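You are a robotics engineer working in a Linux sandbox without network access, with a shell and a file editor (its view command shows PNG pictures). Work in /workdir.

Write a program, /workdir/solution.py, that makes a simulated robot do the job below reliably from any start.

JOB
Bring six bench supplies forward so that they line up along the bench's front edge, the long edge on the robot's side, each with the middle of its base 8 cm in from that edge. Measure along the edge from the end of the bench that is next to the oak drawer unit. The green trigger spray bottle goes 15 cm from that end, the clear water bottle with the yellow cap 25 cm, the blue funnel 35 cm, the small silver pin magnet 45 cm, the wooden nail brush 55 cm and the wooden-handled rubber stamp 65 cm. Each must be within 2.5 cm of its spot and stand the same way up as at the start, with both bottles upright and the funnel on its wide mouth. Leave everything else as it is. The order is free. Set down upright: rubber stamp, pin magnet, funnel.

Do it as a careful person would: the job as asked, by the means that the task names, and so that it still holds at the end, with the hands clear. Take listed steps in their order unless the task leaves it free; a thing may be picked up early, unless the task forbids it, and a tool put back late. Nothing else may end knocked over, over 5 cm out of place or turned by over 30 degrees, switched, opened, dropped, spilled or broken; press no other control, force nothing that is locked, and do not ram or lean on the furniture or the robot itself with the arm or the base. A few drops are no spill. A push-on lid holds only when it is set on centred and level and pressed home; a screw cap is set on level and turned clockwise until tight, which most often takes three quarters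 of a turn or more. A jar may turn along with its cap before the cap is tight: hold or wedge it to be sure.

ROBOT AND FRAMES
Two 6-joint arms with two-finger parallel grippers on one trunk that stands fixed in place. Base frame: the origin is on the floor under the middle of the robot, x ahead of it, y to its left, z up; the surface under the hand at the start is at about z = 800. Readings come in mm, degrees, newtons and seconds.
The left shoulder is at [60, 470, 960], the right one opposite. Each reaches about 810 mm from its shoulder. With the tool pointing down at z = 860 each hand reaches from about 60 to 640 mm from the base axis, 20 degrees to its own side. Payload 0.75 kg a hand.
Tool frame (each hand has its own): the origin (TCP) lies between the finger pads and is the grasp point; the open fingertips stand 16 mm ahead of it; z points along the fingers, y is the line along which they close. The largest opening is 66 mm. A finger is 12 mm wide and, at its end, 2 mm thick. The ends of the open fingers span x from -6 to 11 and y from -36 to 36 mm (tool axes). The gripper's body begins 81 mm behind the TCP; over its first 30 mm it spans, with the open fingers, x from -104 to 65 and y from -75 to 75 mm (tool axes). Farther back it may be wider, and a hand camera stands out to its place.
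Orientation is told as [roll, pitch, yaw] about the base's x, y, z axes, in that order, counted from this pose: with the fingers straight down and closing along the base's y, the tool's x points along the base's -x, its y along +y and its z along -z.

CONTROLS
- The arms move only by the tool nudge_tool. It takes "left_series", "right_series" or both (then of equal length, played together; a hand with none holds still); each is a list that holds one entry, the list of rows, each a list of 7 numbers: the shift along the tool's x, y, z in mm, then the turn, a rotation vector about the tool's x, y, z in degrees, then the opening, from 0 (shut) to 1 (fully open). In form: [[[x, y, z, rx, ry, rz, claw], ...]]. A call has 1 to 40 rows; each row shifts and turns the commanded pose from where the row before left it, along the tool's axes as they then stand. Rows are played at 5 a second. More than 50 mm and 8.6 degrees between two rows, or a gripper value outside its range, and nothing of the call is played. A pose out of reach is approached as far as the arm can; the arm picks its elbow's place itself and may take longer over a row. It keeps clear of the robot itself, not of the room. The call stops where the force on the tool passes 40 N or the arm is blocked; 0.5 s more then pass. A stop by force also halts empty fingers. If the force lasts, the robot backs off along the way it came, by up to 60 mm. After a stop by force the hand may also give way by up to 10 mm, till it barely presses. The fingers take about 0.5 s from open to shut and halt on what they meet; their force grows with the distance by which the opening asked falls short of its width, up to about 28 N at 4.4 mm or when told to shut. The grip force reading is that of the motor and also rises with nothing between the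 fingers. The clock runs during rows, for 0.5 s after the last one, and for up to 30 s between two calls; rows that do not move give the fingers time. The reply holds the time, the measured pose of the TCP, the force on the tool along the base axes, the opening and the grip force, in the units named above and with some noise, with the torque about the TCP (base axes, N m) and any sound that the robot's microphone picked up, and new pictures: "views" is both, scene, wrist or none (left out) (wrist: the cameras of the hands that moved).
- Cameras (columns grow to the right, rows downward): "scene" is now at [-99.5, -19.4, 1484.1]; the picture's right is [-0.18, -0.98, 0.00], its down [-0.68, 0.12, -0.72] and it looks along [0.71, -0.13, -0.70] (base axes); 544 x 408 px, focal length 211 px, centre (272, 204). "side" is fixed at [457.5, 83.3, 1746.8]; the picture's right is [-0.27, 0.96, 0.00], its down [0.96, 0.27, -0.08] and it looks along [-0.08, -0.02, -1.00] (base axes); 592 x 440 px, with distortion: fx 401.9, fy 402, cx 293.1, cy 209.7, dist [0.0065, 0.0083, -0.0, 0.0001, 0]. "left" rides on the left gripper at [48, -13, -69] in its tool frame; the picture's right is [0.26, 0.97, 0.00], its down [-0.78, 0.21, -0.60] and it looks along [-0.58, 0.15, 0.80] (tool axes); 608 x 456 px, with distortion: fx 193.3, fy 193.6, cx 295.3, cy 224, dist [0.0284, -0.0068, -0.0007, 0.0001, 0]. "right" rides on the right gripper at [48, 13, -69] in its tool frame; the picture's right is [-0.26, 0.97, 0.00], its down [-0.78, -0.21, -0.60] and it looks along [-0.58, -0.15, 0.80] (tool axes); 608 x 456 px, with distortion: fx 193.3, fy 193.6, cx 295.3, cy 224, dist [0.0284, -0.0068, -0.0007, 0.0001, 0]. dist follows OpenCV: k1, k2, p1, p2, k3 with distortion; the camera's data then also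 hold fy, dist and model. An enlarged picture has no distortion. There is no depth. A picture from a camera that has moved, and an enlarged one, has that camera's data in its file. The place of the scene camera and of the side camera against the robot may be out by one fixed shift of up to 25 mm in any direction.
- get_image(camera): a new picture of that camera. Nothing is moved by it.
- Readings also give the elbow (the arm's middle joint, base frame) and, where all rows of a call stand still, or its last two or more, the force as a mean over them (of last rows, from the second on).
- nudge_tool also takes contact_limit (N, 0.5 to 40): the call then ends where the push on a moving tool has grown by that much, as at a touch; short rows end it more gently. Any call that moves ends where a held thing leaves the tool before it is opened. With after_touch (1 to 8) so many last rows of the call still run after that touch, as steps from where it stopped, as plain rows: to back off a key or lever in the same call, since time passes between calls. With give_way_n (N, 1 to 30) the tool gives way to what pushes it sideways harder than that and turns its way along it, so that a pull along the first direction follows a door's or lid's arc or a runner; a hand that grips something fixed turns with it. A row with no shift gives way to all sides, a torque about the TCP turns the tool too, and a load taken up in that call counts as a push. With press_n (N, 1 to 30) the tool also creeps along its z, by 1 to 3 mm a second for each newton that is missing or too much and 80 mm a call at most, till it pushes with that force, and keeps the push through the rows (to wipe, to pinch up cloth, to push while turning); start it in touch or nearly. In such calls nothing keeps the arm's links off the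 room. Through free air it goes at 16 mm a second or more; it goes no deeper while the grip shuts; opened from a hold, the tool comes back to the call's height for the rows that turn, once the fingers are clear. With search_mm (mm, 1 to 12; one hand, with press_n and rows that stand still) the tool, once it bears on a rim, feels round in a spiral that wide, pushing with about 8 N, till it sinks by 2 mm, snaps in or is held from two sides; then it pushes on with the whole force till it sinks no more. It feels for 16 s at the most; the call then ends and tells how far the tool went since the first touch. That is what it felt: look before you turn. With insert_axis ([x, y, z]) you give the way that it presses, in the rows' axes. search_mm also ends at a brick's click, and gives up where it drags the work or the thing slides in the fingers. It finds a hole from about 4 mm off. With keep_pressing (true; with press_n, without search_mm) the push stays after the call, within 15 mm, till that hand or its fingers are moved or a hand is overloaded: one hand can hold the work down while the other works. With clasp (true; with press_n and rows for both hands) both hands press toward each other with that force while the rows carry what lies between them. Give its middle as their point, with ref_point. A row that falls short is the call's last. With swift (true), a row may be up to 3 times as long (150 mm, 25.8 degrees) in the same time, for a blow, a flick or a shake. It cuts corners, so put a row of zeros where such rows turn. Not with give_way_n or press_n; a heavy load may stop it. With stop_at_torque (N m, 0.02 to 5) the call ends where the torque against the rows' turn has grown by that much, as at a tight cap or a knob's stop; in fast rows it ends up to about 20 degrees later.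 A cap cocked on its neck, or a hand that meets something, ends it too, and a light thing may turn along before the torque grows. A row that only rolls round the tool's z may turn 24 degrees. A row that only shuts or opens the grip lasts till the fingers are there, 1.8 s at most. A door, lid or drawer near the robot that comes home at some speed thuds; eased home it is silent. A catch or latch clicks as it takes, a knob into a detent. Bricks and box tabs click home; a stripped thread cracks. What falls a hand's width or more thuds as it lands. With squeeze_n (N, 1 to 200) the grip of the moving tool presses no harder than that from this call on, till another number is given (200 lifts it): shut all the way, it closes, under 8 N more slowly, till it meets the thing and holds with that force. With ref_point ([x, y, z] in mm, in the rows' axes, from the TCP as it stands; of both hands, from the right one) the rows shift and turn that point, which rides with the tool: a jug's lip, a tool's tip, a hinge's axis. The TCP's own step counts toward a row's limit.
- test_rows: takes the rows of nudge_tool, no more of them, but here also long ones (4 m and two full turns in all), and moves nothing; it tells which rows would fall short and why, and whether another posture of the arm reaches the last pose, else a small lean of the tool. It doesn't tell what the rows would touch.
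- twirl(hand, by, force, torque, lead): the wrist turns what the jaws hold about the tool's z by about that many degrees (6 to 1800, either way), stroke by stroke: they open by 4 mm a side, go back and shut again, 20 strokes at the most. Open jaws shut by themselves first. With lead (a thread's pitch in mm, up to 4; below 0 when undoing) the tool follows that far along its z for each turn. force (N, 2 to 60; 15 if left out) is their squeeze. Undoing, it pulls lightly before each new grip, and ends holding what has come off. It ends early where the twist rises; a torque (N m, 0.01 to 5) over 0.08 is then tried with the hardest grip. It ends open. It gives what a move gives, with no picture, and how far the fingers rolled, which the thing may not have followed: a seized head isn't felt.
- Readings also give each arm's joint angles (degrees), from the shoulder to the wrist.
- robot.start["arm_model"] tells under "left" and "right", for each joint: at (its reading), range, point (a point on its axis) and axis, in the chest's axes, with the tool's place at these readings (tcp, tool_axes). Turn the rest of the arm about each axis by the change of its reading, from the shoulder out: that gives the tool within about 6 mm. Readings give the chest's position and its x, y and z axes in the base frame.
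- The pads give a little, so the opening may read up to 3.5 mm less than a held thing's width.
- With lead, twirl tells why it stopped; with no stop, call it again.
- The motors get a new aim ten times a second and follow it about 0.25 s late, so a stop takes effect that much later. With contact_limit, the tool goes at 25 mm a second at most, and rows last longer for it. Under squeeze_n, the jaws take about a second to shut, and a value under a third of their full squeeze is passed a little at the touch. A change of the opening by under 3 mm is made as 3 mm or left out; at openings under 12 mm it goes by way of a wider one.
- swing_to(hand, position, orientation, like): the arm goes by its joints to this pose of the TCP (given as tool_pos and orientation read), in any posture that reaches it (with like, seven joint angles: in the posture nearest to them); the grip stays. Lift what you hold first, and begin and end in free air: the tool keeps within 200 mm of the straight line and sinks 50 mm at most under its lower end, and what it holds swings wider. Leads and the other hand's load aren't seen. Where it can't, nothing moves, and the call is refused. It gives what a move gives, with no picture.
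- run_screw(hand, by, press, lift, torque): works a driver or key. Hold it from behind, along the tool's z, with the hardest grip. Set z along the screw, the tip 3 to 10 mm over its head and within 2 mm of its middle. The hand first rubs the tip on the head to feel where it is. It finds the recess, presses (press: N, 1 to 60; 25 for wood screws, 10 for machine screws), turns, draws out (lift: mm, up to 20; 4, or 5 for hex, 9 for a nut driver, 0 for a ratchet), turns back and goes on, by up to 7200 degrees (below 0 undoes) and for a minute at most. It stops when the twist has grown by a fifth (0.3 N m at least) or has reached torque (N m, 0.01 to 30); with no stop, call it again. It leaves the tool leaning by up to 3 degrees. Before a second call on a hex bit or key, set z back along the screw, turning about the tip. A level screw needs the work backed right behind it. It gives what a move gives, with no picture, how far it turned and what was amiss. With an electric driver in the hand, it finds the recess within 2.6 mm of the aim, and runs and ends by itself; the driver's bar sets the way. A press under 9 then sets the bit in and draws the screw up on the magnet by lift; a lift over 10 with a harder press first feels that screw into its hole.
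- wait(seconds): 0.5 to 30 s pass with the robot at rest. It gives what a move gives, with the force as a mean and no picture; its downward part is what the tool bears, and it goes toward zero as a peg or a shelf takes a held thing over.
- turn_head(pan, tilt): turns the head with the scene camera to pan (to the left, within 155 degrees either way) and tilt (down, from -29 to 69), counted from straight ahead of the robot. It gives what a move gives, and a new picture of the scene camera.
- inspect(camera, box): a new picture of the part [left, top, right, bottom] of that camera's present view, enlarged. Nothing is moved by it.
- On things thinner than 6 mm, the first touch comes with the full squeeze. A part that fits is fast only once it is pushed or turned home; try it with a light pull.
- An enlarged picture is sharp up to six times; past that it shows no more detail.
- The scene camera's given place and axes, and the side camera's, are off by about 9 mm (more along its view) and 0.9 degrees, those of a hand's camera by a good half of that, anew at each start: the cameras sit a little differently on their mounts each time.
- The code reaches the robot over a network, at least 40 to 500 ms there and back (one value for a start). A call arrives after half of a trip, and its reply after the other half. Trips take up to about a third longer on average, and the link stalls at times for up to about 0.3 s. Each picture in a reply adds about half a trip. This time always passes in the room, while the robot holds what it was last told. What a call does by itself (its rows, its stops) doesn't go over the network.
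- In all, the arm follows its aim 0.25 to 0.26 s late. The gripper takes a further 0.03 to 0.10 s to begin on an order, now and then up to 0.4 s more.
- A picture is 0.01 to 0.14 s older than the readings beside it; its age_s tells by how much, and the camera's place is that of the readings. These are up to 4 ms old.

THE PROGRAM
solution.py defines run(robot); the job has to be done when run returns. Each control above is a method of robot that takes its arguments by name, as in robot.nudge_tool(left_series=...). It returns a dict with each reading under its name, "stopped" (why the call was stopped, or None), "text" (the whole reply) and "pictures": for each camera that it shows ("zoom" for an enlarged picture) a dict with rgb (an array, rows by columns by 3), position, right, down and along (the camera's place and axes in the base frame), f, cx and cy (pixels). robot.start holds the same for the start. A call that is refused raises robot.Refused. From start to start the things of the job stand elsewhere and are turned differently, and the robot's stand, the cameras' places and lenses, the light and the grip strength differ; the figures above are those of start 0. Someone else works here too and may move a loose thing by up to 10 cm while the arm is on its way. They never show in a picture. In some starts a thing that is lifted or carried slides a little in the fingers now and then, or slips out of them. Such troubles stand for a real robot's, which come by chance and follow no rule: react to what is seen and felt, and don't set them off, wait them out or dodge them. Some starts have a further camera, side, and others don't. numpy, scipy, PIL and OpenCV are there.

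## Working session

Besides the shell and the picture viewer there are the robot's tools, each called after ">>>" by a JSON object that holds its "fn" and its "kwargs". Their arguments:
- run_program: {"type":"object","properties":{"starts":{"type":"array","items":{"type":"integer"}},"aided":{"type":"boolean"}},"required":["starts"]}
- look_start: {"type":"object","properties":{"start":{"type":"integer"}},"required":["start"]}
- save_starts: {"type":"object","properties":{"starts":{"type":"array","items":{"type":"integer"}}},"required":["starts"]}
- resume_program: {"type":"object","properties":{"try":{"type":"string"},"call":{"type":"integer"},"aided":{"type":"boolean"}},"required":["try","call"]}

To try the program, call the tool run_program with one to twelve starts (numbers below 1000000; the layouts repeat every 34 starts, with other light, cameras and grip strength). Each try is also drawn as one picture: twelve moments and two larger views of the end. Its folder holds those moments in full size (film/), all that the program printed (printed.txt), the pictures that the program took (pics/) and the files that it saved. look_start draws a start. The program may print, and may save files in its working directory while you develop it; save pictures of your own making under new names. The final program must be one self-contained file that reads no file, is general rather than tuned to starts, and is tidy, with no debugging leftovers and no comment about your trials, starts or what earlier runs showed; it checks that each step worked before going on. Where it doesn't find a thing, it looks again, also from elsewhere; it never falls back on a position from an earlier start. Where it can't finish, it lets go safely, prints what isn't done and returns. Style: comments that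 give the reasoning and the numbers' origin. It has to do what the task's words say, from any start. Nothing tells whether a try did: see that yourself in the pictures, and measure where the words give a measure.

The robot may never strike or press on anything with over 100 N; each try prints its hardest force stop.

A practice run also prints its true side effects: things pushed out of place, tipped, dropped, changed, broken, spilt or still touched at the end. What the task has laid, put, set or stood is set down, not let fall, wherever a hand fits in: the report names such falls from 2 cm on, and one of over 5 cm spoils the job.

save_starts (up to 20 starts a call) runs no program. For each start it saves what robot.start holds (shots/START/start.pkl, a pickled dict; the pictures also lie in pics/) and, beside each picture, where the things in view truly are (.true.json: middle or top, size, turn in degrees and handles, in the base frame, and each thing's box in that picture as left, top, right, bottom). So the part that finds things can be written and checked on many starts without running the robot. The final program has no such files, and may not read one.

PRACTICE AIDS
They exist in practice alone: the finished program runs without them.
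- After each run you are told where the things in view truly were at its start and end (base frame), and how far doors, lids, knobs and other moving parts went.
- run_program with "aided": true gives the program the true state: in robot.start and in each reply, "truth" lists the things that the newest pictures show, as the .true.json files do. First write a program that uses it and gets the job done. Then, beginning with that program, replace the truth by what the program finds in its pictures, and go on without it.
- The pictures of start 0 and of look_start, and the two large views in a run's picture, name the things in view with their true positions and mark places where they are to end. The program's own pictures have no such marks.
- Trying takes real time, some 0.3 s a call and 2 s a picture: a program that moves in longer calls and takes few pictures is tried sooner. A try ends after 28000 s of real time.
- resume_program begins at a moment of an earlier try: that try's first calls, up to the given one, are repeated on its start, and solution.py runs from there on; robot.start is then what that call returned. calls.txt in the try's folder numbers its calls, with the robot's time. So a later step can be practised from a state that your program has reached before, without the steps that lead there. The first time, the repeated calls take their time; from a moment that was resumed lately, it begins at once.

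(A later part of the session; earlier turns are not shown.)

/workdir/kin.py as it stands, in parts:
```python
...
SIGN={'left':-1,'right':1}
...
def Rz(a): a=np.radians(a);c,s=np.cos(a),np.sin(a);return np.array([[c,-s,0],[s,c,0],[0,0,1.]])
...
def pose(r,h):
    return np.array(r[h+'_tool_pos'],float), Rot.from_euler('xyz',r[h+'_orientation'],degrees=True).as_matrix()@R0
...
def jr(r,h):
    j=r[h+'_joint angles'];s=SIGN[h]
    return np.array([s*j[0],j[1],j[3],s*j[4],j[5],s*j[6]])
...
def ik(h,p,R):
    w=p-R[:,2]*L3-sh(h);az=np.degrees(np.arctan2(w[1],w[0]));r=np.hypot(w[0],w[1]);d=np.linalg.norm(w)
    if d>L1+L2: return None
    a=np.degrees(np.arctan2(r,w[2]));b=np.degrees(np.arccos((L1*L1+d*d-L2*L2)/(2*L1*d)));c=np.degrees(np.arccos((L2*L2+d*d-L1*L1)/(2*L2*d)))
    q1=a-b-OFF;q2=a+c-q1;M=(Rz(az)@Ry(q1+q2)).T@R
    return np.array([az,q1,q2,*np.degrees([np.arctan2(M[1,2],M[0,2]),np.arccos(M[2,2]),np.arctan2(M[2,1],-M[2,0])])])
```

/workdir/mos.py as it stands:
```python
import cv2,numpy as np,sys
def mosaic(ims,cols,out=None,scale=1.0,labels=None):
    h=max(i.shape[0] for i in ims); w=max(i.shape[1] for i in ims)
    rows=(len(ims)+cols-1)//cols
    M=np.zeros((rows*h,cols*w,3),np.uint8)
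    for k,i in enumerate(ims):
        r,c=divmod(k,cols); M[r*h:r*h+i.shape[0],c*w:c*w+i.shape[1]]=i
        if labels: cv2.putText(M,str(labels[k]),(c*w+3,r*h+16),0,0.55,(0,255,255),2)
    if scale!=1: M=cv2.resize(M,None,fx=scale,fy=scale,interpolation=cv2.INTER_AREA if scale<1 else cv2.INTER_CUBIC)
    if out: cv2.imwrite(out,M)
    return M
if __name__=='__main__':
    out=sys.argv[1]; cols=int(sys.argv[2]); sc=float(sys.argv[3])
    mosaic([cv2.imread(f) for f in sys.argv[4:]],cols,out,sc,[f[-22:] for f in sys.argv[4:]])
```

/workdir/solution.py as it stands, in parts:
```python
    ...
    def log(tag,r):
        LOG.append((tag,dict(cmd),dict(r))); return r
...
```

>>> {"fn": "run_program", "kwargs": {"starts": [2,3,8,10,19,23], "aided": true}}

```text
start 2: the program ran to its end; ended at 72 s after 74 calls; force stops 0; side effects: none; picture: runs/005_start2/film.png
truly, at the start (base frame, mm): nail brush middle [342.0, 108.0, 817.0], turned -90.0 degrees; laminate bench middle [760.0, 700.0, 400.0], turned -90.0 degrees; rubber stamp middle [630.0, 199.0, 839.0], turned -90.0 degrees; steel pin magnet middle [431.0, 151.0, 813.0], turned -173.0 degrees; trigger spray bottle middle [504.0, -208.0, 912.0], turned -90.0 degrees; water bottle middle [494.0, -2.0, 906.0], turned -90.0 degrees; funnel middle [600.0, 70.0, 862.0], turned -90.0 degrees; spray bottle trigger middle [504.0, -177.0, 980.0], turned to -0.0 degrees (shut 0.0, open 20.0); lid middle [494.0, -2.0, 1010.0], turned -90.0 degrees; measuring jug middle [700.0, -270.0, 872.0], turned -90.0 degrees
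truly, at the end (base frame, mm): nail brush middle [342.0, 108.0, 817.0], turned -90.0 degrees; laminate bench middle [760.0, 700.0, 400.0], turned -90.0 degrees; rubber stamp middle [630.0, 199.0, 839.0], turned -90.0 degrees; steel pin magnet middle [431.0, 151.0, 813.0], turned -173.0 degrees; trigger spray bottle middle [504.0, -208.0, 912.0], turned -90.0 degrees; water bottle middle [494.0, -2.0, 906.0], turned -90.0 degrees; funnel middle [600.0, 70.0, 862.0], turned -90.0 degrees; pale amethyst middle [609.0, 459.0, 829.0], turned -90.0 degrees; big amethyst cluster middle [562.0, 477.0, 829.0], turned -90.0 degrees; field-found quartz middle [746.0, 246.0, 818.0], turned -90.0 degrees; grey and purple jasper middle [669.0, 472.0, 822.0], turned -90.0 degrees; long dark amethyst middle [605.0, 509.0, 824.0], turned -90.0 degrees; red banded jasper middle [723.0, 473.0, 823.0], turned -90.0 degrees; field-found fluorite middle [748.0, 155.0, 818.0], turned -90.0 degrees; white plastic tray middle [780.0, 200.0, 812.0], turned -90.0 degrees; field-found jasper middle [814.0, 246.0, 818.0], turned -90.0 degrees
truly, parts that move: spray bottle trigger turns from 0 (shut) to 20 (open) degrees: -0 at the start, -0 to -0 on the way, -0 at the end

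start 3: the program ran to its end; ended at 75 s after 74 calls; force stops 0; side effects: none; picture: runs/005_start3/film.png
truly, at the start (base frame, mm): nail brush middle [515.0, 187.0, 817.0], turned -90.0 degrees; laminate bench middle [810.0, 750.0, 400.0], turned -90.0 degrees; rubber stamp middle [491.0, 383.0, 839.0], turned -90.0 degrees; steel pin magnet middle [506.0, 272.0, 813.0], turned -30.0 degrees; trigger spray bottle middle [463.0, -109.0, 912.0], turned -90.0 degrees; water bottle middle [550.0, -10.0, 906.0], turned -90.0 degrees; funnel middle [650.0, 120.0, 862.0], turned -90.0 degrees; spray bottle trigger middle [463.0, -78.0, 980.0], turned to -0.0 degrees (shut 0.0, open 20.0); lid middle [550.0, -10.0, 1010.0], turned -90.0 degrees
truly, at the end (base frame, mm): nail brush middle [515.0, 187.0, 817.0], turned -90.0 degrees; laminate bench middle [810.0, 750.0, 400.0], turned -90.0 degrees; rubber stamp middle [491.0, 383.0, 839.0], turned -90.0 degrees; steel pin magnet middle [506.0, 272.0, 813.0], turned -30.0 degrees; trigger spray bottle middle [463.0, -109.0, 912.0], turned -90.0 degrees; water bottle middle [550.0, -10.0, 906.0], turned -90.0 degrees; funnel middle [650.0, 120.0, 862.0], turned -90.0 degrees; pale amethyst middle [659.0, 509.0, 829.0], turned -90.0 degrees; field-found quartz middle [796.0, 296.0, 818.0], turned -90.0 degrees; big amethyst cluster middle [612.0, 527.0, 829.0], turned -90.0 degrees; small dark amethyst middle [683.0, 501.0, 818.0], turned -90.0 degrees; field-found fluorite middle [798.0, 204.0, 818.0], turned -90.0 degrees; grey and purple jasper middle [719.0, 521.0, 822.0], turned -90.0 degrees; lid middle [550.0, -10.0, 1010.0], turned -90.0 degrees; white plastic tray middle [830.0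, 250.0, 812.0], turned -90.0 degrees; long dark amethyst middle [655.0, 559.0, 824.0], turned -90.0 degrees
truly, parts that move: spray bottle trigger turns from 0 (shut) to 20 (open) degrees: -0 at the start, -0 to -0 on the way, -0 at the end

start 8: the program ran to its end; ended at 70 s after 74 calls; force stops 0; side effects: none; picture: runs/005_start8/film.png
truly, at the start (base frame, mm): nail brush middle [352.0, 225.0, 817.0], turned -90.0 degrees; laminate bench middle [760.0, 800.0, 400.0], turned -90.0 degrees; rubber stamp middle [640.0, 332.0, 839.0], turned -90.0 degrees; steel pin magnet middle [490.0, 338.0, 813.0], turned -46.0 degrees; trigger spray bottle middle [428.0, -35.0, 912.0], turned -90.0 degrees; water bottle middle [500.0, 40.0, 906.0], turned -90.0 degrees; funnel middle [598.0, 171.0, 862.0], turned -180.0 degrees; spray bottle trigger middle [428.0, -4.0, 980.0], turned to -0.0 degrees (shut 0.0, open 20.0); lid middle [500.0, 40.0, 1010.0], turned -90.0 degrees; measuring jug middle [700.0, -170.0, 872.0], turned -90.0 degrees; big amethyst cluster middle [562.0, 577.0, 829.0], turned -90.0 degrees; pale amethyst middle [609.0, 559.0, 829.0], turned -90.0 degrees
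truly, at the end (base frame, mm): nail brush middle [352.0, 225.0, 817.0], turned -90.0 degrees; laminate bench middle [760.0, 800.0, 400.0], turned -90.0 degrees; rubber stamp middle [640.0, 332.0, 839.0], turned -90.0 degrees; steel pin magnet middle [490.0, 338.0, 813.0], turned -46.0 degrees; trigger spray bottle middle [428.0, -35.0, 912.0], turned -90.0 degrees; water bottle middle [500.0, 40.0, 906.0], turned -90.0 degrees; funnel middle [598.0, 171.0, 862.0], turned -180.0 degrees; field-found quartz middle [746.0, 346.0, 818.0], turned -90.0 degrees; field-found fluorite middle [748.0, 255.0, 818.0], turned -90.0 degrees; lid middle [500.0, 40.0, 1010.0], turned -90.0 degrees; white plastic tray middle [780.0, 300.0, 812.0], turned -90.0 degrees; field-found agate middle [814.0, 256.0, 818.0], turned -90.0 degrees; field-found jasper middle [814.0, 346.0, 818.0], turned -90.0 degrees; pale amethyst middle [609.0, 559.0, 829.0], turned -90.0 degrees; big amethyst cluster middle [562.0, 577.0, 829.0], turned -90.0 degrees; grey and purple jasper middle [669.0, 571.0, 822.0], turned -90.0 degrees
truly, parts that move: spray bottle trigger turns from 0 (shut) to 20 (open) degrees: -0 at the start, -0 to -0 on the way, -0 at the end

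start 10: the program ran to its end; ended at 64 s after 74 calls; force stops 0; side effects: none; picture: runs/005_start10/film.png
truly, at the start (base frame, mm): nail brush middle [406.0, 47.0, 817.0], turned -90.0 degrees; laminate bench middle [760.0, 700.0, 400.0], turned -90.0 degrees; rubber stamp middle [405.0, 325.0, 839.0], turned -90.0 degrees; steel pin magnet middle [620.0, 189.0, 813.0], turned -11.0 degrees; trigger spray bottle middle [509.0, -146.0, 912.0], turned -90.0 degrees; water bottle middle [385.0, -99.0, 906.0], turned -180.0 degrees; funnel middle [600.0, 70.0, 862.0], turned -90.0 degrees; lid middle [385.0, -99.0, 1010.0], turned -180.0 degrees; spray bottle trigger middle [509.0, -115.0, 980.0], turned to -0.0 degrees (shut 0.0, open 20.0); measuring jug middle [700.0, -270.0, 872.0], turned -90.0 degrees
truly, at the end (base frame, mm): nail brush middle [406.0, 47.0, 817.0], turned -90.0 degrees; laminate bench middle [760.0, 700.0, 400.0], turned -90.0 degrees; rubber stamp middle [405.0, 325.0, 839.0], turned -90.0 degrees; steel pin magnet middle [620.0, 189.0, 813.0], turned -11.0 degrees; trigger spray bottle middle [509.0, -146.0, 912.0], turned -90.0 degrees; water bottle middle [385.0, -99.0, 906.0], turned -180.0 degrees; funnel middle [600.0, 70.0, 862.0], turned -90.0 degrees; pale amethyst middle [609.0, 459.0, 829.0], turned -90.0 degrees; small dark amethyst middle [633.0, 451.0, 818.0], turned -90.0 degrees; big amethyst cluster middle [562.0, 477.0, 829.0], turned -90.0 degrees; field-found quartz middle [746.0, 246.0, 818.0], turned -90.0 degrees; pink amethyst note middle [601.0, 479.0, 808.0], its own corners [[576.0, 501.0, 808.0], [583.0, 452.0, 808.0], [622.0, 457.0, 808.0], [627.0, 499.0, 808.0]], 100%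 lying open; grey and purple jasper middle [669.0, 472.0, 822.0], turned -90.0 degrees; long dark amethyst middle [605.0, 509.0, 824.0], turned -90.0 degrees; red banded jasper middle [723.0, 473.0, 823.0], turned -90.0 degrees; field-found fluorite middle [748.0, 155.0, 818.0], turned -90.0 degrees
truly, parts that move: spray bottle trigger turns from 0 (shut) to 20 (open) degrees: -0 at the start, -0 to -0 on the way, -0 at the end

start 19: the program ran to its end; ended at 74 s after 74 calls; force stops 0; side effects: none; picture: runs/005_start19/film.png
truly, at the start (base frame, mm): nail brush middle [357.0, 107.0, 817.0], turned -90.0 degrees; laminate bench middle [810.0, 750.0, 400.0], turned -90.0 degrees; rubber stamp middle [433.0, 369.0, 839.0], turned -90.0 degrees; steel pin magnet middle [652.0, 120.0, 813.0], turned -98.0 degrees; trigger spray bottle middle [474.0, -88.0, 912.0], turned -90.0 degrees; water bottle middle [550.0, -10.0, 906.0], turned -90.0 degrees; funnel middle [641.0, 241.0, 862.0], turned -180.0 degrees; spray bottle trigger middle [474.0, -57.0, 980.0], turned to -0.0 degrees (shut 0.0, open 20.0); lid middle [550.0, -10.0, 1010.0], turned -90.0 degrees; big amethyst cluster middle [612.0, 527.0, 829.0], turned -90.0 degrees; pale amethyst middle [659.0, 509.0, 829.0], turned -90.0 degrees
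truly, at the end (base frame, mm): nail brush middle [357.0, 107.0, 817.0], turned -90.0 degrees; laminate bench middle [810.0, 750.0, 400.0], turned -90.0 degrees; rubber stamp middle [433.0, 369.0, 839.0], turned -90.0 degrees; steel pin magnet middle [652.0, 120.0, 813.0], turned -98.0 degrees; trigger spray bottle middle [474.0, -88.0, 912.0], turned -90.0 degrees; water bottle middle [550.0, -10.0, 906.0], turned -90.0 degrees; funnel middle [641.0, 241.0, 862.0], turned -180.0 degrees; pale amethyst middle [659.0, 509.0, 829.0], turned -90.0 degrees; big amethyst cluster middle [612.0, 527.0, 829.0], turned -90.0 degrees; field-found quartz middle [796.0, 296.0, 818.0], turned -90.0 degrees; field-found fluorite middle [798.0, 204.0, 818.0], turned -90.0 degrees; grey and purple jasper middle [719.0, 521.0, 822.0], turned -90.0 degrees; lid middle [550.0, -10.0, 1010.0], turned -90.0 degrees; long dark amethyst middle [655.0, 559.0, 824.0], turned -90.0 degrees; white plastic tray middle [830.0, 250.0, 812.0], turned -90.0 degrees; field-found jasper middle [864.0, 296.0, 818.0], turned -90.0 degrees
truly, parts that move: spray bottle trigger turns from 0 (shut) to 20 (open) degrees: -0 at the start, -0 to -0 on the way, -0 at the end

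start 23: the program ran to its end; ended at 76 s after 74 calls; force stops 0; side effects: none; picture: runs/005_start23/film.png
truly, at the start (base frame, mm): nail brush middle [448.0, 189.0, 817.0], turned -90.0 degrees; laminate bench middle [760.0, 750.0, 400.0], turned -90.0 degrees; rubber stamp middle [402.0, 218.0, 839.0], turned -90.0 degrees; steel pin magnet middle [397.0, 106.0, 813.0], turned 68.0 degrees; trigger spray bottle middle [580.0, -71.0, 912.0], turned -90.0 degrees; water bottle middle [500.0, -10.0, 906.0], turned -90.0 degrees; funnel middle [600.0, 120.0, 862.0], turned -90.0 degrees; lid middle [500.0, -10.0, 1010.0], turned -90.0 degrees; spray bottle trigger middle [580.0, -40.0, 980.0], turned to -0.0 degrees (shut 0.0, open 20.0); big amethyst cluster middle [562.0, 527.0, 829.0], turned -90.0 degrees; pale amethyst middle [609.0, 509.0, 829.0], turned -90.0 degrees
truly, at the end (base frame, mm): nail brush middle [448.0, 189.0, 817.0], turned -90.0 degrees; laminate bench middle [760.0, 750.0, 400.0], turned -90.0 degrees; rubber stamp middle [402.0, 218.0, 839.0], turned -90.0 degrees; steel pin magnet middle [397.0, 106.0, 813.0], turned 68.0 degrees; trigger spray bottle middle [580.0, -71.0, 912.0], turned -90.0 degrees; water bottle middle [500.0, -10.0, 906.0], turned -90.0 degrees; funnel middle [600.0, 120.0, 862.0], turned -90.0 degrees; field-found quartz middle [746.0, 296.0, 818.0], turned -90.0 degrees; field-found fluorite middle [748.0, 205.0, 818.0], turned -90.0 degrees; pale amethyst middle [609.0, 509.0, 829.0], turned -90.0 degrees; small dark amethyst middle [633.0, 501.0, 818.0], turned -90.0 degrees; white plastic tray middle [780.0, 250.0, 812.0], turned -90.0 degrees; big amethyst cluster middle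 [562.0, 527.0, 829.0], turned -90.0 degrees; field-found jasper middle [814.0, 296.0, 818.0], turned -90.0 degrees; grey and purple jasper middle [669.0, 521.0, 822.0], turned -90.0 degrees; field-found agate middle [814.0, 206.0, 818.0], turned -90.0 degrees
truly, parts that move: spray bottle trigger turns from 0 (shut) to 20 (open) degrees: -0 at the start, -0 to -0 on the way, -0 at the end
```

```bash
cd /workdir
python3 - <<'E'
import pickle,cv2
from kin import *
from mos import mosaic
np.set_printoptions(precision=1,suppress=True,linewidth=200)
L=pickle.load(open('runs/005_start2/log.pkl','rb'))
h='left'
for tag,c,r in L:
    if tag in('fr2','fr0'):
        q=jr(r,h);pm,Rm=pose(r,h)
        print(tag,c[h][0],pm-c[h][0],(q-ik(h,*c[h]))[[0,1,2,4]],r['left_wrist_force'])
ims=[list(r['pictures'].values())[0]['rgb'][...,::-1] for t,c,r in L if t.startswith('finger')]
mosaic(ims,3,'v/a.png')
for s in (2,3,8,10,19,23):
    L=pickle.load(open(f'runs/005_start{s}/log.pkl','rb'))
    r=L[0][2]
    for h in SIGN:
        p,R=pose(r,h);P=r['pictures'][h]
        print(s,h,R.T@(P['position']-p),np.round(100*R.T@P['along']),P['f'],P['cx'],P['cy'],P['dist'][0],len([1 for t,c,r in L if t=='tile']))
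E
```

```text
fr2 [580. 300. 996.] [-1.1  0.   2.8] [ 0.1 -0.2 -0.1  0.4] [-9.6, 3.6, 0.7]
fr2 [580. 300. 992.] [ 0.6 -0.6  7.5] [ 0.1 -0.3 -0.7  0.4] [4.8, -1.9, 6.6]
fr2 [580. 300. 988.] [ 0.1 -0.4  7. ] [ 0.1 -0.5 -0.4  0.2] [3.2, -0.7, 7.9]
fr2 [580. 300. 984.] [ 0.6 -0.6  6.8] [ 0.1 -0.3 -0.5  0.3] [3.7, -2.1, 8.1]
fr2 [580. 300. 988.] [ 0.2 -0.6  2.3] [ 0.1 -0.2  0.  -0.4] [-2.2, 0.3, 1.4]
fr2 [580. 300. 992.] [-1.5  0.1 -2.9] [ 0.1 -0.   0.5 -0.4] [-10.8, 3.6, -4.6]
fr2 [580. 300. 996.] [-2.1  0.  -5.5] [ 0.1  0.1  0.7 -0.3] [-13.7, 4.8, -7.5]
fr2 [ 580.  300. 1000.] [-2.7  0.1 -7.8] [ 0.1  0.4  0.8 -0.3] [-11.2, 3.6, -7.2]
fr2 [ 580.  300. 1004.] [-2.2  0.1 -8.7] [ 0.1  0.5  0.8 -0.3] [-12.3, 3.5, -8.1]
fr2 [ 580.  300. 1008.] [ -2.6  -0.2 -10.7] [ 0.1  0.5  0.9 -0.3] [-10.3, 3.8, -8.3]
fr2 [ 580.  300. 1012.] [-1.4 -0.2 -9.9] [ 0.1  0.7  0.6 -0.3] [-10.0, 2.2, -8.1]
fr2 [ 580.  300. 1016.] [ -2.2  -0.1 -12.5] [ 0.1  0.8  0.9 -0.4] [-9.2, 2.0, -8.5]
fr2 [ 580.  300. 1012.] [-0.9 -0.6 -7.3] [0.1 0.7 0.2 0. ] [9.9, -3.7, 3.2]
fr2 [ 580.  300. 1008.] [-0.5 -0.6 -5.3] [ 0.1  0.5  0.1 -0. ] [13.5, -4.7, 4.6]
fr2 [ 580.  300. 1004.] [-0.6 -0.6 -3.7] [0.1 0.4 0.  0.1] [11.4, -3.8, 4.6]
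fr2 [ 580.  300. 1000.] [-0.5 -0.5 -2. ] [ 0.1  0.3 -0.1  0.1] [10.7, -5.0, 5.8]
fr0 [ 576.  300. 1000.] [ 1.   0.7 -8.1] [ 0.3  1.  -0.2  0. ] [16.5, -3.8, 4.7]
fr0 [ 572.  300. 1000.] [  1.5   0.  -14.1] [ 0.4  1.8 -0.3  0.1] [20.3, -5.3, 3.2]
fr0 [ 568.  300. 1000.] [  1.7   0.8 -15.1] [ 0.4  1.8 -0.2  0.1] [22.0, -6.2, 2.8]
fr0 [ 564.  300. 1000.] [  2.    1.6 -14.6] [ 0.5  1.8 -0.2  0.1] [21.6, -5.6, 2.4]
fr0 [ 568.  300. 1000.] [ -2.1   1.3 -14.5] [ 0.3  1.   0.8 -0.2] [-4.5, 2.6, -6.1]
fr0 [ 572.  300. 1000.] [-3.6 -0.1 -8.8] [ 0.1  0.3  1.1 -0.5] [-11.1, 2.5, -7.9]
fr0 [ 576.  300. 1000.] [-3.9  0.  -2.5] [ 0.1 -0.5  1.1 -0.5] [-16.6, 4.2, -5.6]
fr0 [ 580.  300. 1000.] [-4.6  0.3  0.9] [ 0.  -0.8  1.2 -0.5] [-19.6, 5.6, -5.9]
fr0 [ 584.  300. 1000.] [-3.3 -0.3  0.3] [ 0.1 -0.7  1.  -0.5] [-19.0, 5.0, -6.2]
fr0 [ 588.  300. 1000.] [-2.4  0.1  0.6] [ 0.1 -0.4  0.7 -0.3] [-19.7, 5.0, -6.2]
fr0 [ 592.  300. 1000.] [-2.7 -0.8  0.4] [ 0.1 -0.5  0.7 -0.4] [-20.4, 4.7, -6.0]
fr0 [ 596.  300. 1000.] [-2.5 -0.2  0.5] [ 0.1 -0.5  0.7 -0.4] [-20.1, 5.4, -5.6]
fr0 [ 592.  300. 1000.] [ 0.8  0.5 -1.5] [ 0.3  0.4 -0.3  0.1] [10.6, -3.5, 5.8]
fr0 [ 588.  300. 1000.] [ 1.3  1.2 -9.2] [ 0.4  1.2 -0.3  0.1] [17.3, -4.5, 5.0]
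fr0 [ 584.  300. 1000.] [  1.4   0.3 -15.5] [ 0.4  1.8 -0.3  0.2] [21.7, -6.2, 2.3]
fr0 [ 580.  300. 1000.] [  1.6   0.  -15.3] [ 0.3  1.9 -0.5  0.2] [22.8, -7.0, 3.1]
2 left [ 48.  -12.8 -71.2] [-58.  15.  80.] 193.3 295.3 224.0 0.0284 6
2 right [ 49.1  12.5 -70. ] [-58. -15.  80.] 193.3 295.3 224.0 0.0284 6
3 left [ 48.  -12.6 -71. ] [-58.  15.  80.] 193.3 295.3 224.0 0.0284 6
3 right [ 46.7  12.8 -70.2] [-58. -15.  80.] 193.3 295.3 224.0 0.0284 6
8 left [ 45.9 -12.  -68. ] [-58.  15.  80.] 193.3 295.3 224.0 0.0284 6
8 right [ 47.2  13.  -69.8] [-58. -15.  80.] 193.3 295.3 224.0 0.0284 6
10 left [ 47.8 -13.1 -71.8] [-58.  15.  80.] 193.3 295.3 224.0 0.0284 6
10 right [ 49.   13.5 -70.3] [-58. -15.  80.] 193.3 295.3 224.0 0.0284 6
19 left [ 48.2 -12.4 -70.8] [-58.  15.  80.] 193.3 295.3 224.0 0.0284 6
19 right [ 47.2  13.4 -69.8] [-58. -15.  80.] 193.3 295.3 224.0 0.0284 6
23 left [ 47.9 -12.5 -71.5] [-58.  15.  80.] 193.3 295.3 224.0 0.0284 6
23 right [ 46.7  12.6 -70.1] [-58. -15.  80.] 193.3 295.3 224.0 0.0284 6
```

View /workdir/v/a.png

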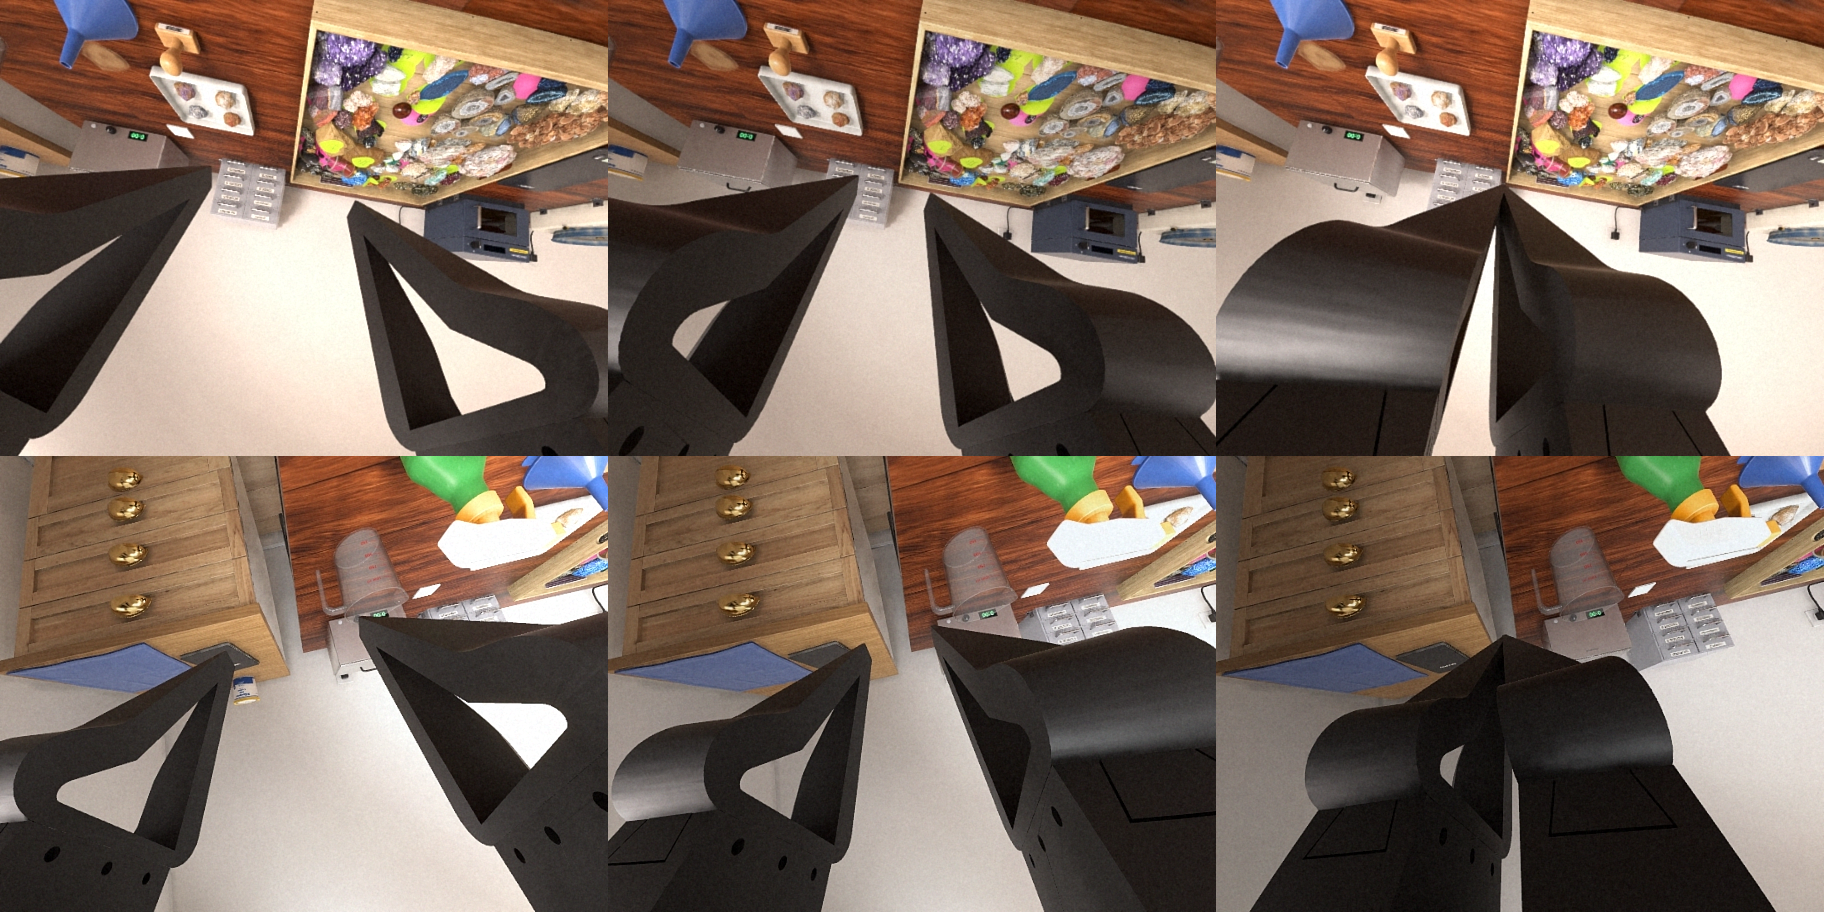

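```bash
cd /workdir; cat > vis0.py <<'E'
import numpy as np, cv2, pickle
def stitch(tiles):
    x0=min(-t['cx'] for t in tiles);y0=min(-t['cy'] for t in tiles)
    h,w=tiles[0]['rgb'].shape[:2]
    off=[(int(round(-t['cx']-x0)),int(round(-t['cy']-y0))) for t in tiles]
    M=np.zeros((max(o[1] for o in off)+h,max(o[0] for o in off)+w,3),np.uint8)
    for t,(x,y) in zip(tiles,off): M[y:y+h,x:x+w]=t['rgb']
    return dict(tiles[0],rgb=M,cx=-x0,cy=-y0)
E
python3 - <<'E'
from vis0 import *
from mos import mosaic
ims=[]
for s in (2,10,19):
    L=pickle.load(open(f'runs/005_start{s}/log.pkl','rb'))
    T=[r['pictures']['zoom'] for t,c,r in L if t=='tile']
    P=[r for t,c,r in L if t=='head'][0]['pictures']['scene']
    print([(t['f'],t['cx'],t['cy']) for t in T[:4]],P['f'],P['cx'],P['cy'],P['position'])
    ims.append(stitch(T)['rgb'][...,::-1])
mosaic(ims[:2],1,'v/a.png')
E
```

```text
[(1011.9, 620.0, 336.0), (1011.9, 100.0, 336.0), (1011.9, -420.0, 336.0), (1011.9, 620.0, -56.0)] 253.0 272.0 204.0 [-103.2    8.9 1476.9]
[(831.8, 508.0, 280.0), (831.8, -12.0, 280.0), (831.8, -532.0, 280.0), (831.8, 508.0, -112.0)] 207.9 272.0 204.0 [-103.3    9.1 1476.8]
[(989.2, 604.0, 332.0), (989.2, 84.0, 332.0), (989.2, -436.0, 332.0), (989.2, 604.0, -60.0)] 247.3 272.0 204.0 [-103.3    9.3 1476.8]
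```

View /workdir/v/a.png

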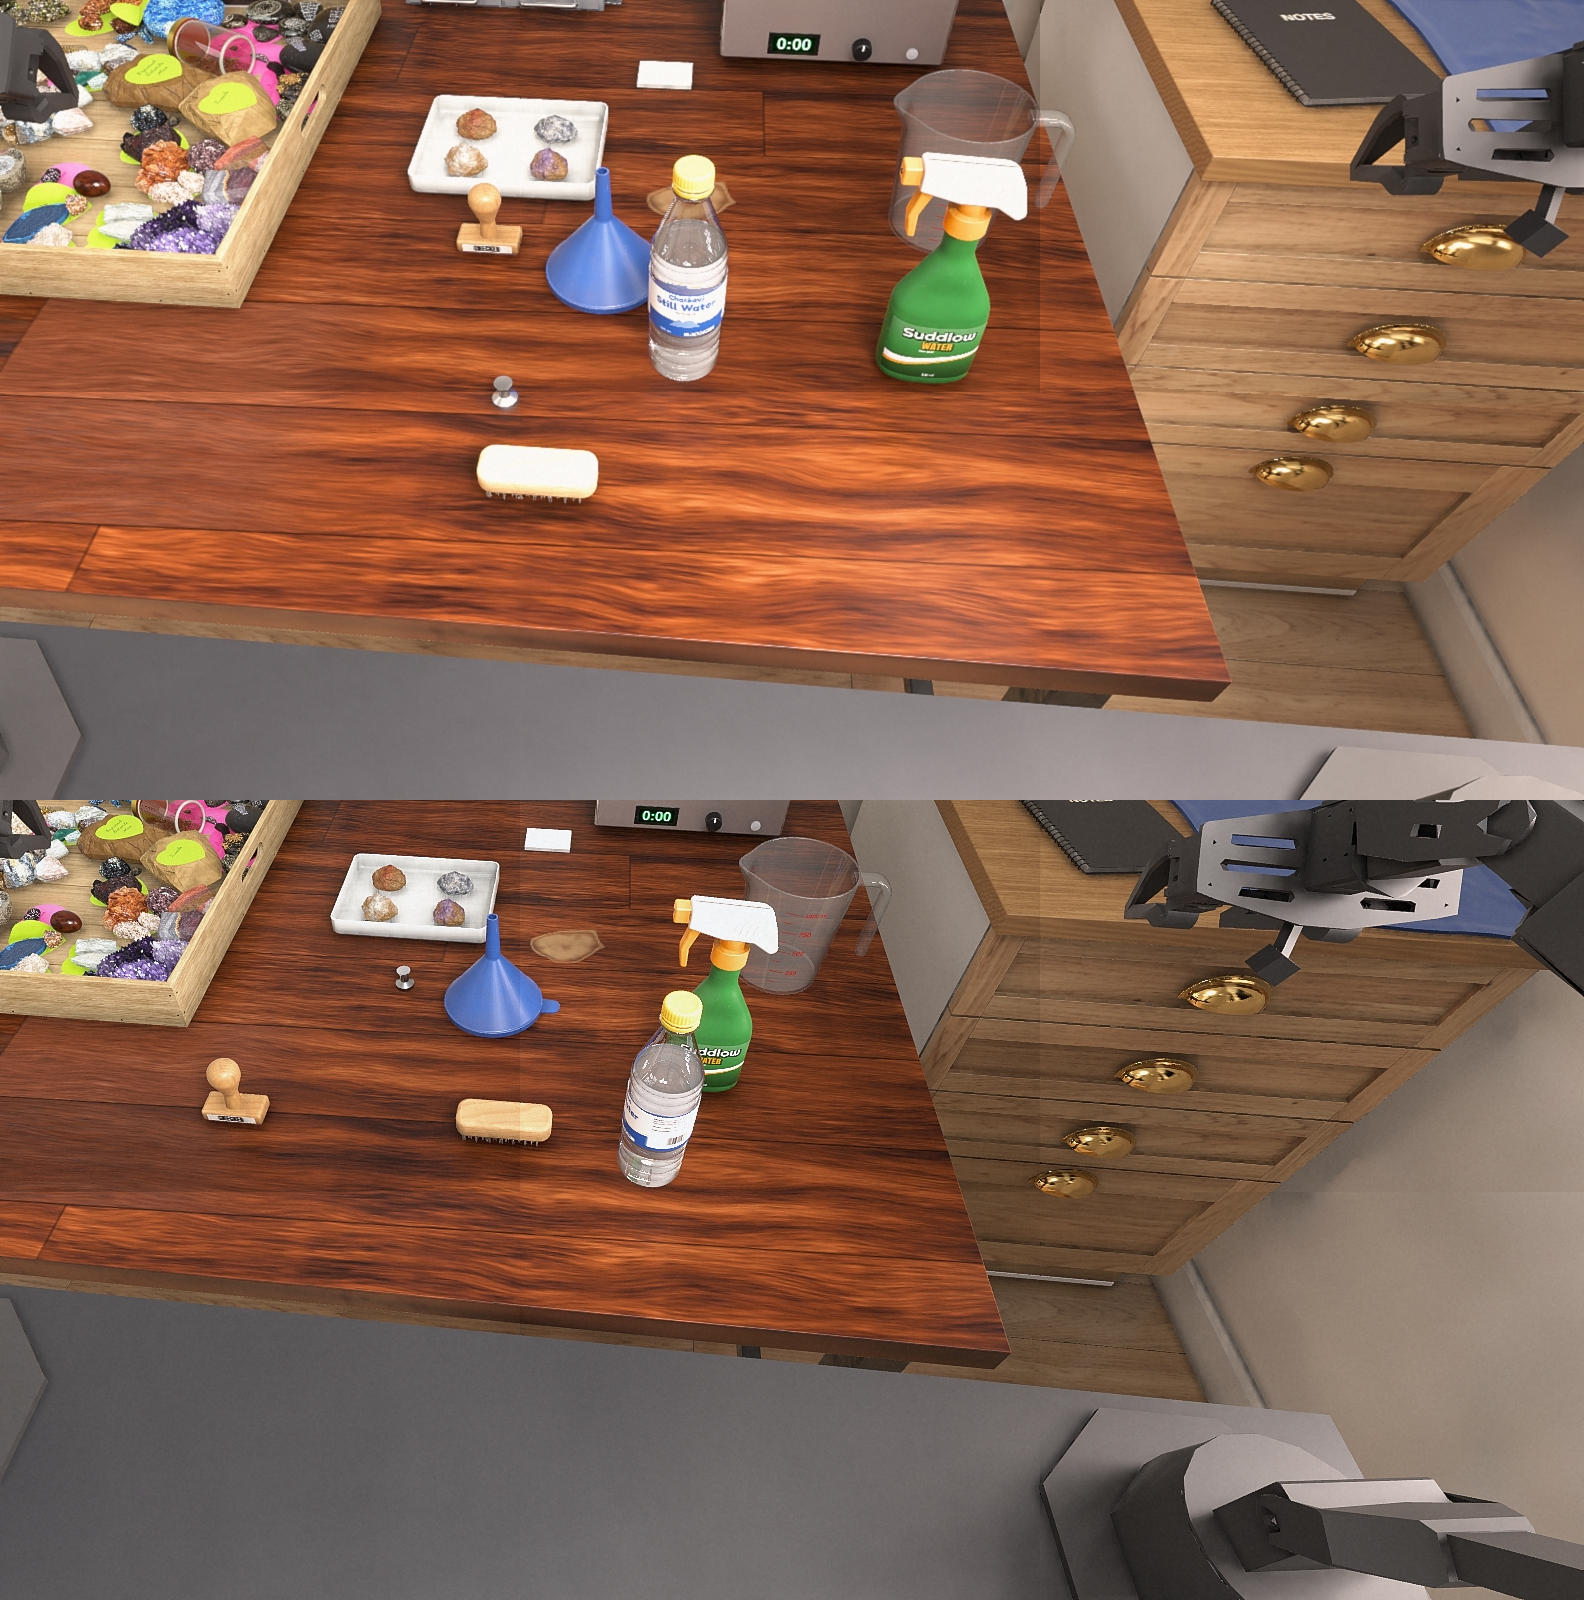

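```bash
cd /workdir; cat > vis1.py <<'E'
import numpy as np, cv2
from scipy.spatial.transform import Rotation as Rot
from vis0 import stitch
from kin import *
def turn(v): return Rot.from_rotvec(v).as_matrix()
class View:
    def __init__(s,pic):
        s.rgb=pic['rgb'];s.f,s.cx,s.cy=pic['f'],pic['cx'],pic['cy']
        if pic.get('dist') is not None:
            K=np.array([[s.f,0,s.cx-.5],[0,pic['fy'],s.cy-.5],[0,0,1]]);K2=K.copy();K2[1,1]=s.f
            s.rgb=cv2.undistort(s.rgb,K,np.array(pic['dist'],float),None,K2)
        s.p=np.array(pic['position'],float)
        s.R=Rot.from_matrix(np.array([pic['right'],pic['down'],pic['along']]).T).as_matrix()
        s.log=np.log(cv2.GaussianBlur(s.rgb.astype(np.float32),(0,0),0.7)+10);s.maps={}
    def project(s,X):
        c=(X-s.p)@s.R
        return c[...,:2]/np.maximum(c[...,2:],5)*s.f+[s.cx-.5,s.cy-.5],c[...,2]
    def cls(s,k):
        if k not in s.maps: s.maps[k]=colour(s.log,k)
        return s.maps[k]
def ramp(x,a,b): return np.clip((x-a)/(b-a),0,1)
def colour(L,k):
    a=L[...,0]-L[...,1];b=L[...,1]-L[...,2];g=L[...,1]
    if k=='blue': return ramp(b,-.1,-.3)*ramp(a,.05,-.1)
    if k=='green': return ramp(a,-.05,-.25)*ramp(b,0,.15)
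    if k=='yellow': return ramp(b-a,.15,.35)*ramp(a,-.2,-.05)*ramp(a,.45,.3)*ramp(g,4.3,4.7)
    if k=='orange': return ramp(b-a,.05,.25)*ramp(a,0,.1)*ramp(b,.35,.5)
    if k=='wood': return ramp(a-b,.2,.05)*ramp(a,.5,.4)*ramp(b,0.0,.08)*ramp(g,4.4,4.8)*ramp(a,-.1,-.03)
    if k=='white': return ramp(np.hypot(a,b),.25,.12)*ramp(g,4.6,5)
    if k in('steel','clear'): return ramp(a+b,.6,.3)*ramp(a+b,-.6,-.3)
    if k=='bench': return ramp(a,.3,.45)*ramp(a-b,-.05,.1)
    if k=='finger': return ramp(g,4.9,4.6)
def rings(prof,n=24,power=2):
    t=np.arange(n)*2*np.pi/n;c,s=np.cos(t),np.sin(t);k=(abs(c)**power+abs(s)**power)**(-1/power)
    out=[]
    for z,rx,*m in prof:
        ry=m[0] if m else rx;x=m[1] if len(m)>1 else 0
        out.append(np.c_[x+rx*k*c,ry*k*s,np.full(n,z)])
    return np.vstack(out)
def slab(o): return np.array([(x,s*w,z) for x,w,z in o for s in(-1,1)],float)
def samples(v,things,step=3):
    """things: list of (parts,p,R)"""
    H,W=v.rgb.shape[:2];items=[]
    for i,(parts,p,R) in enumerate(things):
        for j,(k,P) in enumerate(parts):
            X=P@R.T+p;uv,d=v.project(X)
            if d.min()<8: continue
            hull=cv2.convexHull(uv.astype(np.float32),returnPoints=False)[:,0]
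            items.append((d.mean(),i,j,k,X,uv,d,hull))
    items.sort(key=lambda t:-t[0]);lab=np.full((H,W),255,np.uint8)
    for n,it in enumerate(items): cv2.fillConvexPoly(lab,np.round(it[5][it[7]]*8).astype(np.int32),n,8,3)
    out=[]
    for n,(_,i,j,k,X,uv,d,hull) in enumerate(items):
        if k is None: continue
        a,b=hull,np.roll(hull,-1);e=uv[b]-uv[a];ln=np.linalg.norm(e,axis=1);cum=np.r_[0,np.cumsum(ln)]
        s=np.arange(step/2,cum[-1],step);m=np.searchsorted(cum,s,'right')-1;t=(s-cum[m])/ln[m]
        q=uv[a[m]]+e[m]*t[:,None];nr=np.c_[e[m,1],-e[m,0]]/ln[m,None]
        t=t/d[b[m]]/(t/d[b[m]]+(1-t)/d[a[m]])
        def at(o):
            r=np.round(q+o*nr).astype(int);return lab[r[:,1].clip(0,H-1),r[:,0].clip(0,W-1)]
        same=np.zeros(256,bool);own=same.copy();near=same.copy();near[n+1:len(items)]=True
        for n2,it in enumerate(items): same[n2]=it[3]==k;own[n2]=same[n2] and it[1]==i
        ok=own[at(-2)]&~same[at(2)]&~same[at(4)]&~near[at(2)]&(q.min(1)>4)&(q[:,0]<W-5)&(q[:,1]<H-5)
        if ok.any(): out.append(dict(i=i,j=j,k=k,q=q[ok],n=nr[ok],a=a[m][ok],b=b[m][ok],t=t[ok],X=(X[a[m]]*(1-t[:,None])+X[b[m]]*t[:,None])[ok]))
    return out,lab,items
def search(v,k,q,n,reach,w=3):
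    s=np.arange(-reach-w-1,reach+w+1.5,1.0)
    xy=(q[:,None]+s[None,:,None]*n[:,None]).astype(np.float32)
    m=cv2.remap(v.cls(k),xy,None,cv2.INTER_LINEAR,borderMode=cv2.BORDER_REPLICATE)
    c=cv2.remap(v.rgb,xy,None,cv2.INTER_LINEAR,borderMode=cv2.BORDER_REPLICATE).astype(np.float32)
    N=len(s);ix=np.arange(w,N-w)
    mi=sum(m[:,ix-o] for o in range(1,w+1))/w;mo=sum(m[:,ix+o] for o in range(1,w+1))/w
    g=np.linalg.norm(c[:,ix+1]-c[:,ix-1]+.5*(c[:,ix+2]-c[:,ix-2]),axis=2)
    sc=np.clip(mi-mo,0,1)*np.sqrt(g)*(1-.4*(s[ix]/(reach+1))**2)
    b=sc[:,1:-1].argmax(1)+1;r=np.arange(len(q))
    for _ in range(2): b=np.clip(b+np.where(g[r,b+1]>g[r,b],1,np.where(g[r,b-1]>g[r,b],-1,0)),1,len(ix)-2)
    l,c0,h=g[r,b-1],g[r,b],g[r,b+1]
    return s[ix][b]+np.clip(.5*(h-l)/np.maximum(2*c0-l-h,1e-3),-.7,.7),np.clip((mi-mo)[r,b]*2,0,1)*ramp(c0,10,40)
def draw(v,things,col=(0,255,255),scale=1):
    im=cv2.resize(v.rgb[...,::-1],None,fx=scale,fy=scale,interpolation=cv2.INTER_CUBIC)
    for parts,p,R in things:
        for k,P in parts:
            uv,d=v.project(P@R.T+p)
            if d.min()>8: cv2.polylines(im,[np.round(cv2.convexHull(((uv+.5)*scale-.5).astype(np.float32))*8).astype(np.int32)],True,col,1,cv2.LINE_AA,3)
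    return im
E
cat > shp.py <<'E'
from vis1 import *
PAR={'funnel':[57.5,4,72,8,5.5],
'steel pin magnet':[11,2,8,3.5,20,8.5,24],
'rubber stamp':[31,16,4,22,7,42,11,50,15,62,12,72],
'nail brush':[47.5,18,16,30,44.5,15],
'water bottle':[16,201,216,27,31,12,32,145,28,165,13,195],
'trigger spray bottle':[38,24,40,26,10,80,36,23,105,14,13,145,13,13,165,17,165,182,0, -35,11,200,-35,10,222, 0,14,196, 0,13,225, 35,12,222,48,9,205,49,9,188,-50,8,203,220,-41,5,165,-33,198]}
def build(n,p):
    if n=='funnel': return [('blue',rings([(0,p[0]),(p[1],p[0]),(p[2],p[3])],36)),('blue',rings([(p[2],p[3]),(125,p[4])],16)),('blue',rings([(0,16,10,61.5),(2,16,10,61.5)],12))]
    if n=='steel pin magnet': return [('steel',rings([(0,p[0]),(p[1],p[0]),(p[2],p[3])])),('steel',rings([(p[2],p[3]),(p[4],p[3])],12)),('steel',rings([(p[4],p[3]),(p[6],p[5]),(26,p[5])]))]
    if n=='rubber stamp': return [('wood',rings([(p[2],p[0],p[1]),(p[3],p[0],p[1])],48,14)),('wood',rings([(p[3],p[4]),(p[5],p[4])],16)),('wood',rings([(p[5],p[4]),(p[7],p[6]),(p[9],p[8]),(p[11],p[10]),(78,4)]))]
    if n=='nail brush': return [('wood',rings([(p[2],p[0],p[1]),(p[3],p[0],p[1]),(34,p[4],p[5])],48,6)),(None,rings([(0,40,13),(p[2],40,13)],16,6))]
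    if n=='water bottle': return [('yellow',rings([(p[1],p[0]),(p[2]-2,p[0]),(p[2],p[0]-2)])),('clear',rings([(0,p[3]),(p[5],p[4]),(p[7],p[6]),(p[9],p[8]),(p[11],p[10])]))]
    if n=='trigger spray bottle': return [('green',rings([(0,p[0],p[1]),(p[4],p[2],p[3]),(p[5],p[2],p[3]),(p[8],p[6],p[7]),(p[11],p[9],p[10],p[18])],32,2.5)),('green',rings([(p[11],p[9],p[10],p[18]),(p[14],p[12],p[13],p[18])],16)),
       ('orange',rings([(p[16],p[15],p[15],p[18]),(p[17],p[15],p[15],p[18])])),('white',slab(np.reshape(p[19:40],(-1,3)))),('orange',slab([(x,p[41],z) for x in(p[40],p[19]) for z in p[42:44]])),('orange',slab([(p[44],p[45],p[46]),(p[44]+4,p[45],p[46]),(p[47],p[45],p[48]),(p[47]+9,p[45],p[48])]))]
E
cat > t1.py <<'E'
import pickle,sys
from shp import *
from mos import mosaic
def fitcam(views,things,sig=(15,15,15,.02,.02,.02),reaches=(30,20,12,8,4,3),extra=None):
    p0,Ra=views[0].p.copy(),views[0].R.copy()
    for reach in reaches:
        A=[];y=[];W=[]
        for v in views:
            for s in samples(v,things)[0]:
                o,w=search(v,s['k'],s['q'],s['n'],reach)
                c=(s['X']-v.p)@v.R;n=s['n']
                g=(np.c_[n,-(n*c[:,:2]).sum(1)/c[:,2]]*v.f/c[:,2:])@v.R.T
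                A.append(-np.c_[g,np.cross(s['X']-v.p,g)]);y.append(o);W.append(w)
        A=np.vstack(A);y=np.concatenate(y);W=np.concatenate(W);v=views[0]
        e=np.r_[v.p-p0,Rot.from_matrix(v.R@Ra.T).as_rotvec()];x=np.zeros(6);P=np.diag(1/np.square(sig))
        for sc in (reach,reach/2,reach/4,max(reach/6,.6)):
            w=W/(1+((y-A@x)/sc)**2)**2*.3
            x=np.linalg.solve(A.T@(A*w[:,None])+P,A.T@(w*y)-P@e)
        pn,Rn=v.p+x[:3],turn(x[3:])@v.R
        for v in views: v.p,v.R=pn,Rn
    return v.p-p0,Rot.from_matrix(v.R@Ra.T).as_rotvec(degrees=True)
def truth_things(tr,S):
    return [(S[t['name']],np.array([*t['centre'][:2],800.]),Rz(t['yaw'])) for t in tr if t['name'] in S]
def coarse(v,things,r=60):
    best=np.zeros((2*r+1,2*r+1),np.float32)
    for parts,p,R in things:
        for k,P in parts:
            if k not in('blue','green','yellow'): continue
            uv,d=v.project(P@R.T+p)
            if d.min()<10: continue
            lo=np.floor(uv.min(0)).astype(int)-6;hi=np.ceil(uv.max(0)).astype(int)+6
            if (hi-lo).max()>600: continue
            T=np.full((hi-lo)[::-1],-.5,np.float32);cv2.fillConvexPoly(T,np.round(cv2.convexHull((uv-lo).astype(np.float32))).astype(np.int32),1)
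            I=cv2.warpAffine(v.cls(k),np.float32([[1,0,r-lo[0]],[0,1,r-lo[1]]]),tuple((hi-lo+2*r).tolist()))
            best+=cv2.matchTemplate(I,T,cv2.TM_CCORR)
    y,x=np.unravel_index(best.argmax(),best.shape);return np.array([x-r,y-r])
def load(S):
    D=[]
    for s in (2,3,8,10,19,23):
        L=pickle.load(open(f'runs/005_start{s}/log.pkl','rb'))
        tr=[r for t,c,r in L if t=='head'][0]['truth'];th=truth_things(tr,S)
        v=View(stitch([r['pictures']['zoom'] for t,c,r in L if t=='tile']))
        d=coarse(v,th);v.R=v.R@turn([d[1]/v.f,-d[0]/v.f,0])
        e=fitcam([v],th);print(s,d,e[0].round(1),e[1].round(2))
        Z=[View(r['pictures']['zoom']) for t,c,r in L if t.startswith('zoom')]
        for z in Z: z.p,z.R=v.p,v.R
        D.append((v,Z,tr))
    return D
if __name__=='__main__':
    S={n:build(n,p) for n,p in PAR.items()}
    D=load(S);v,Z,tr=D[1];th=truth_things(tr,S)
    mosaic([draw(z,th,scale=1.5)[36:576,238:578] for z in Z],6,'v/a.png')
E
python3 t1.py
```

```text
2 [-11  13] [-18.4  -9.6   8.5] [ 0.69 -0.16  0.51]
3 [22 -6] [  4.8  10.8 -16.8] [-0.75 -0.38 -1.19]
8 [  9 -14] [17.   0.3  4.7] [-0.14  1.02  0.06]
10 [-13 -16] [ -7.3 -15.2  -4.1] [ 0.41 -0.43  1.38]
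19 [9 7] [12.9  0.1  8. ] [-0.38  1.02  0.15]
23 [11  6] [-4.2 34.2 -1.9] [-1.28 -0.01 -2.59]
```

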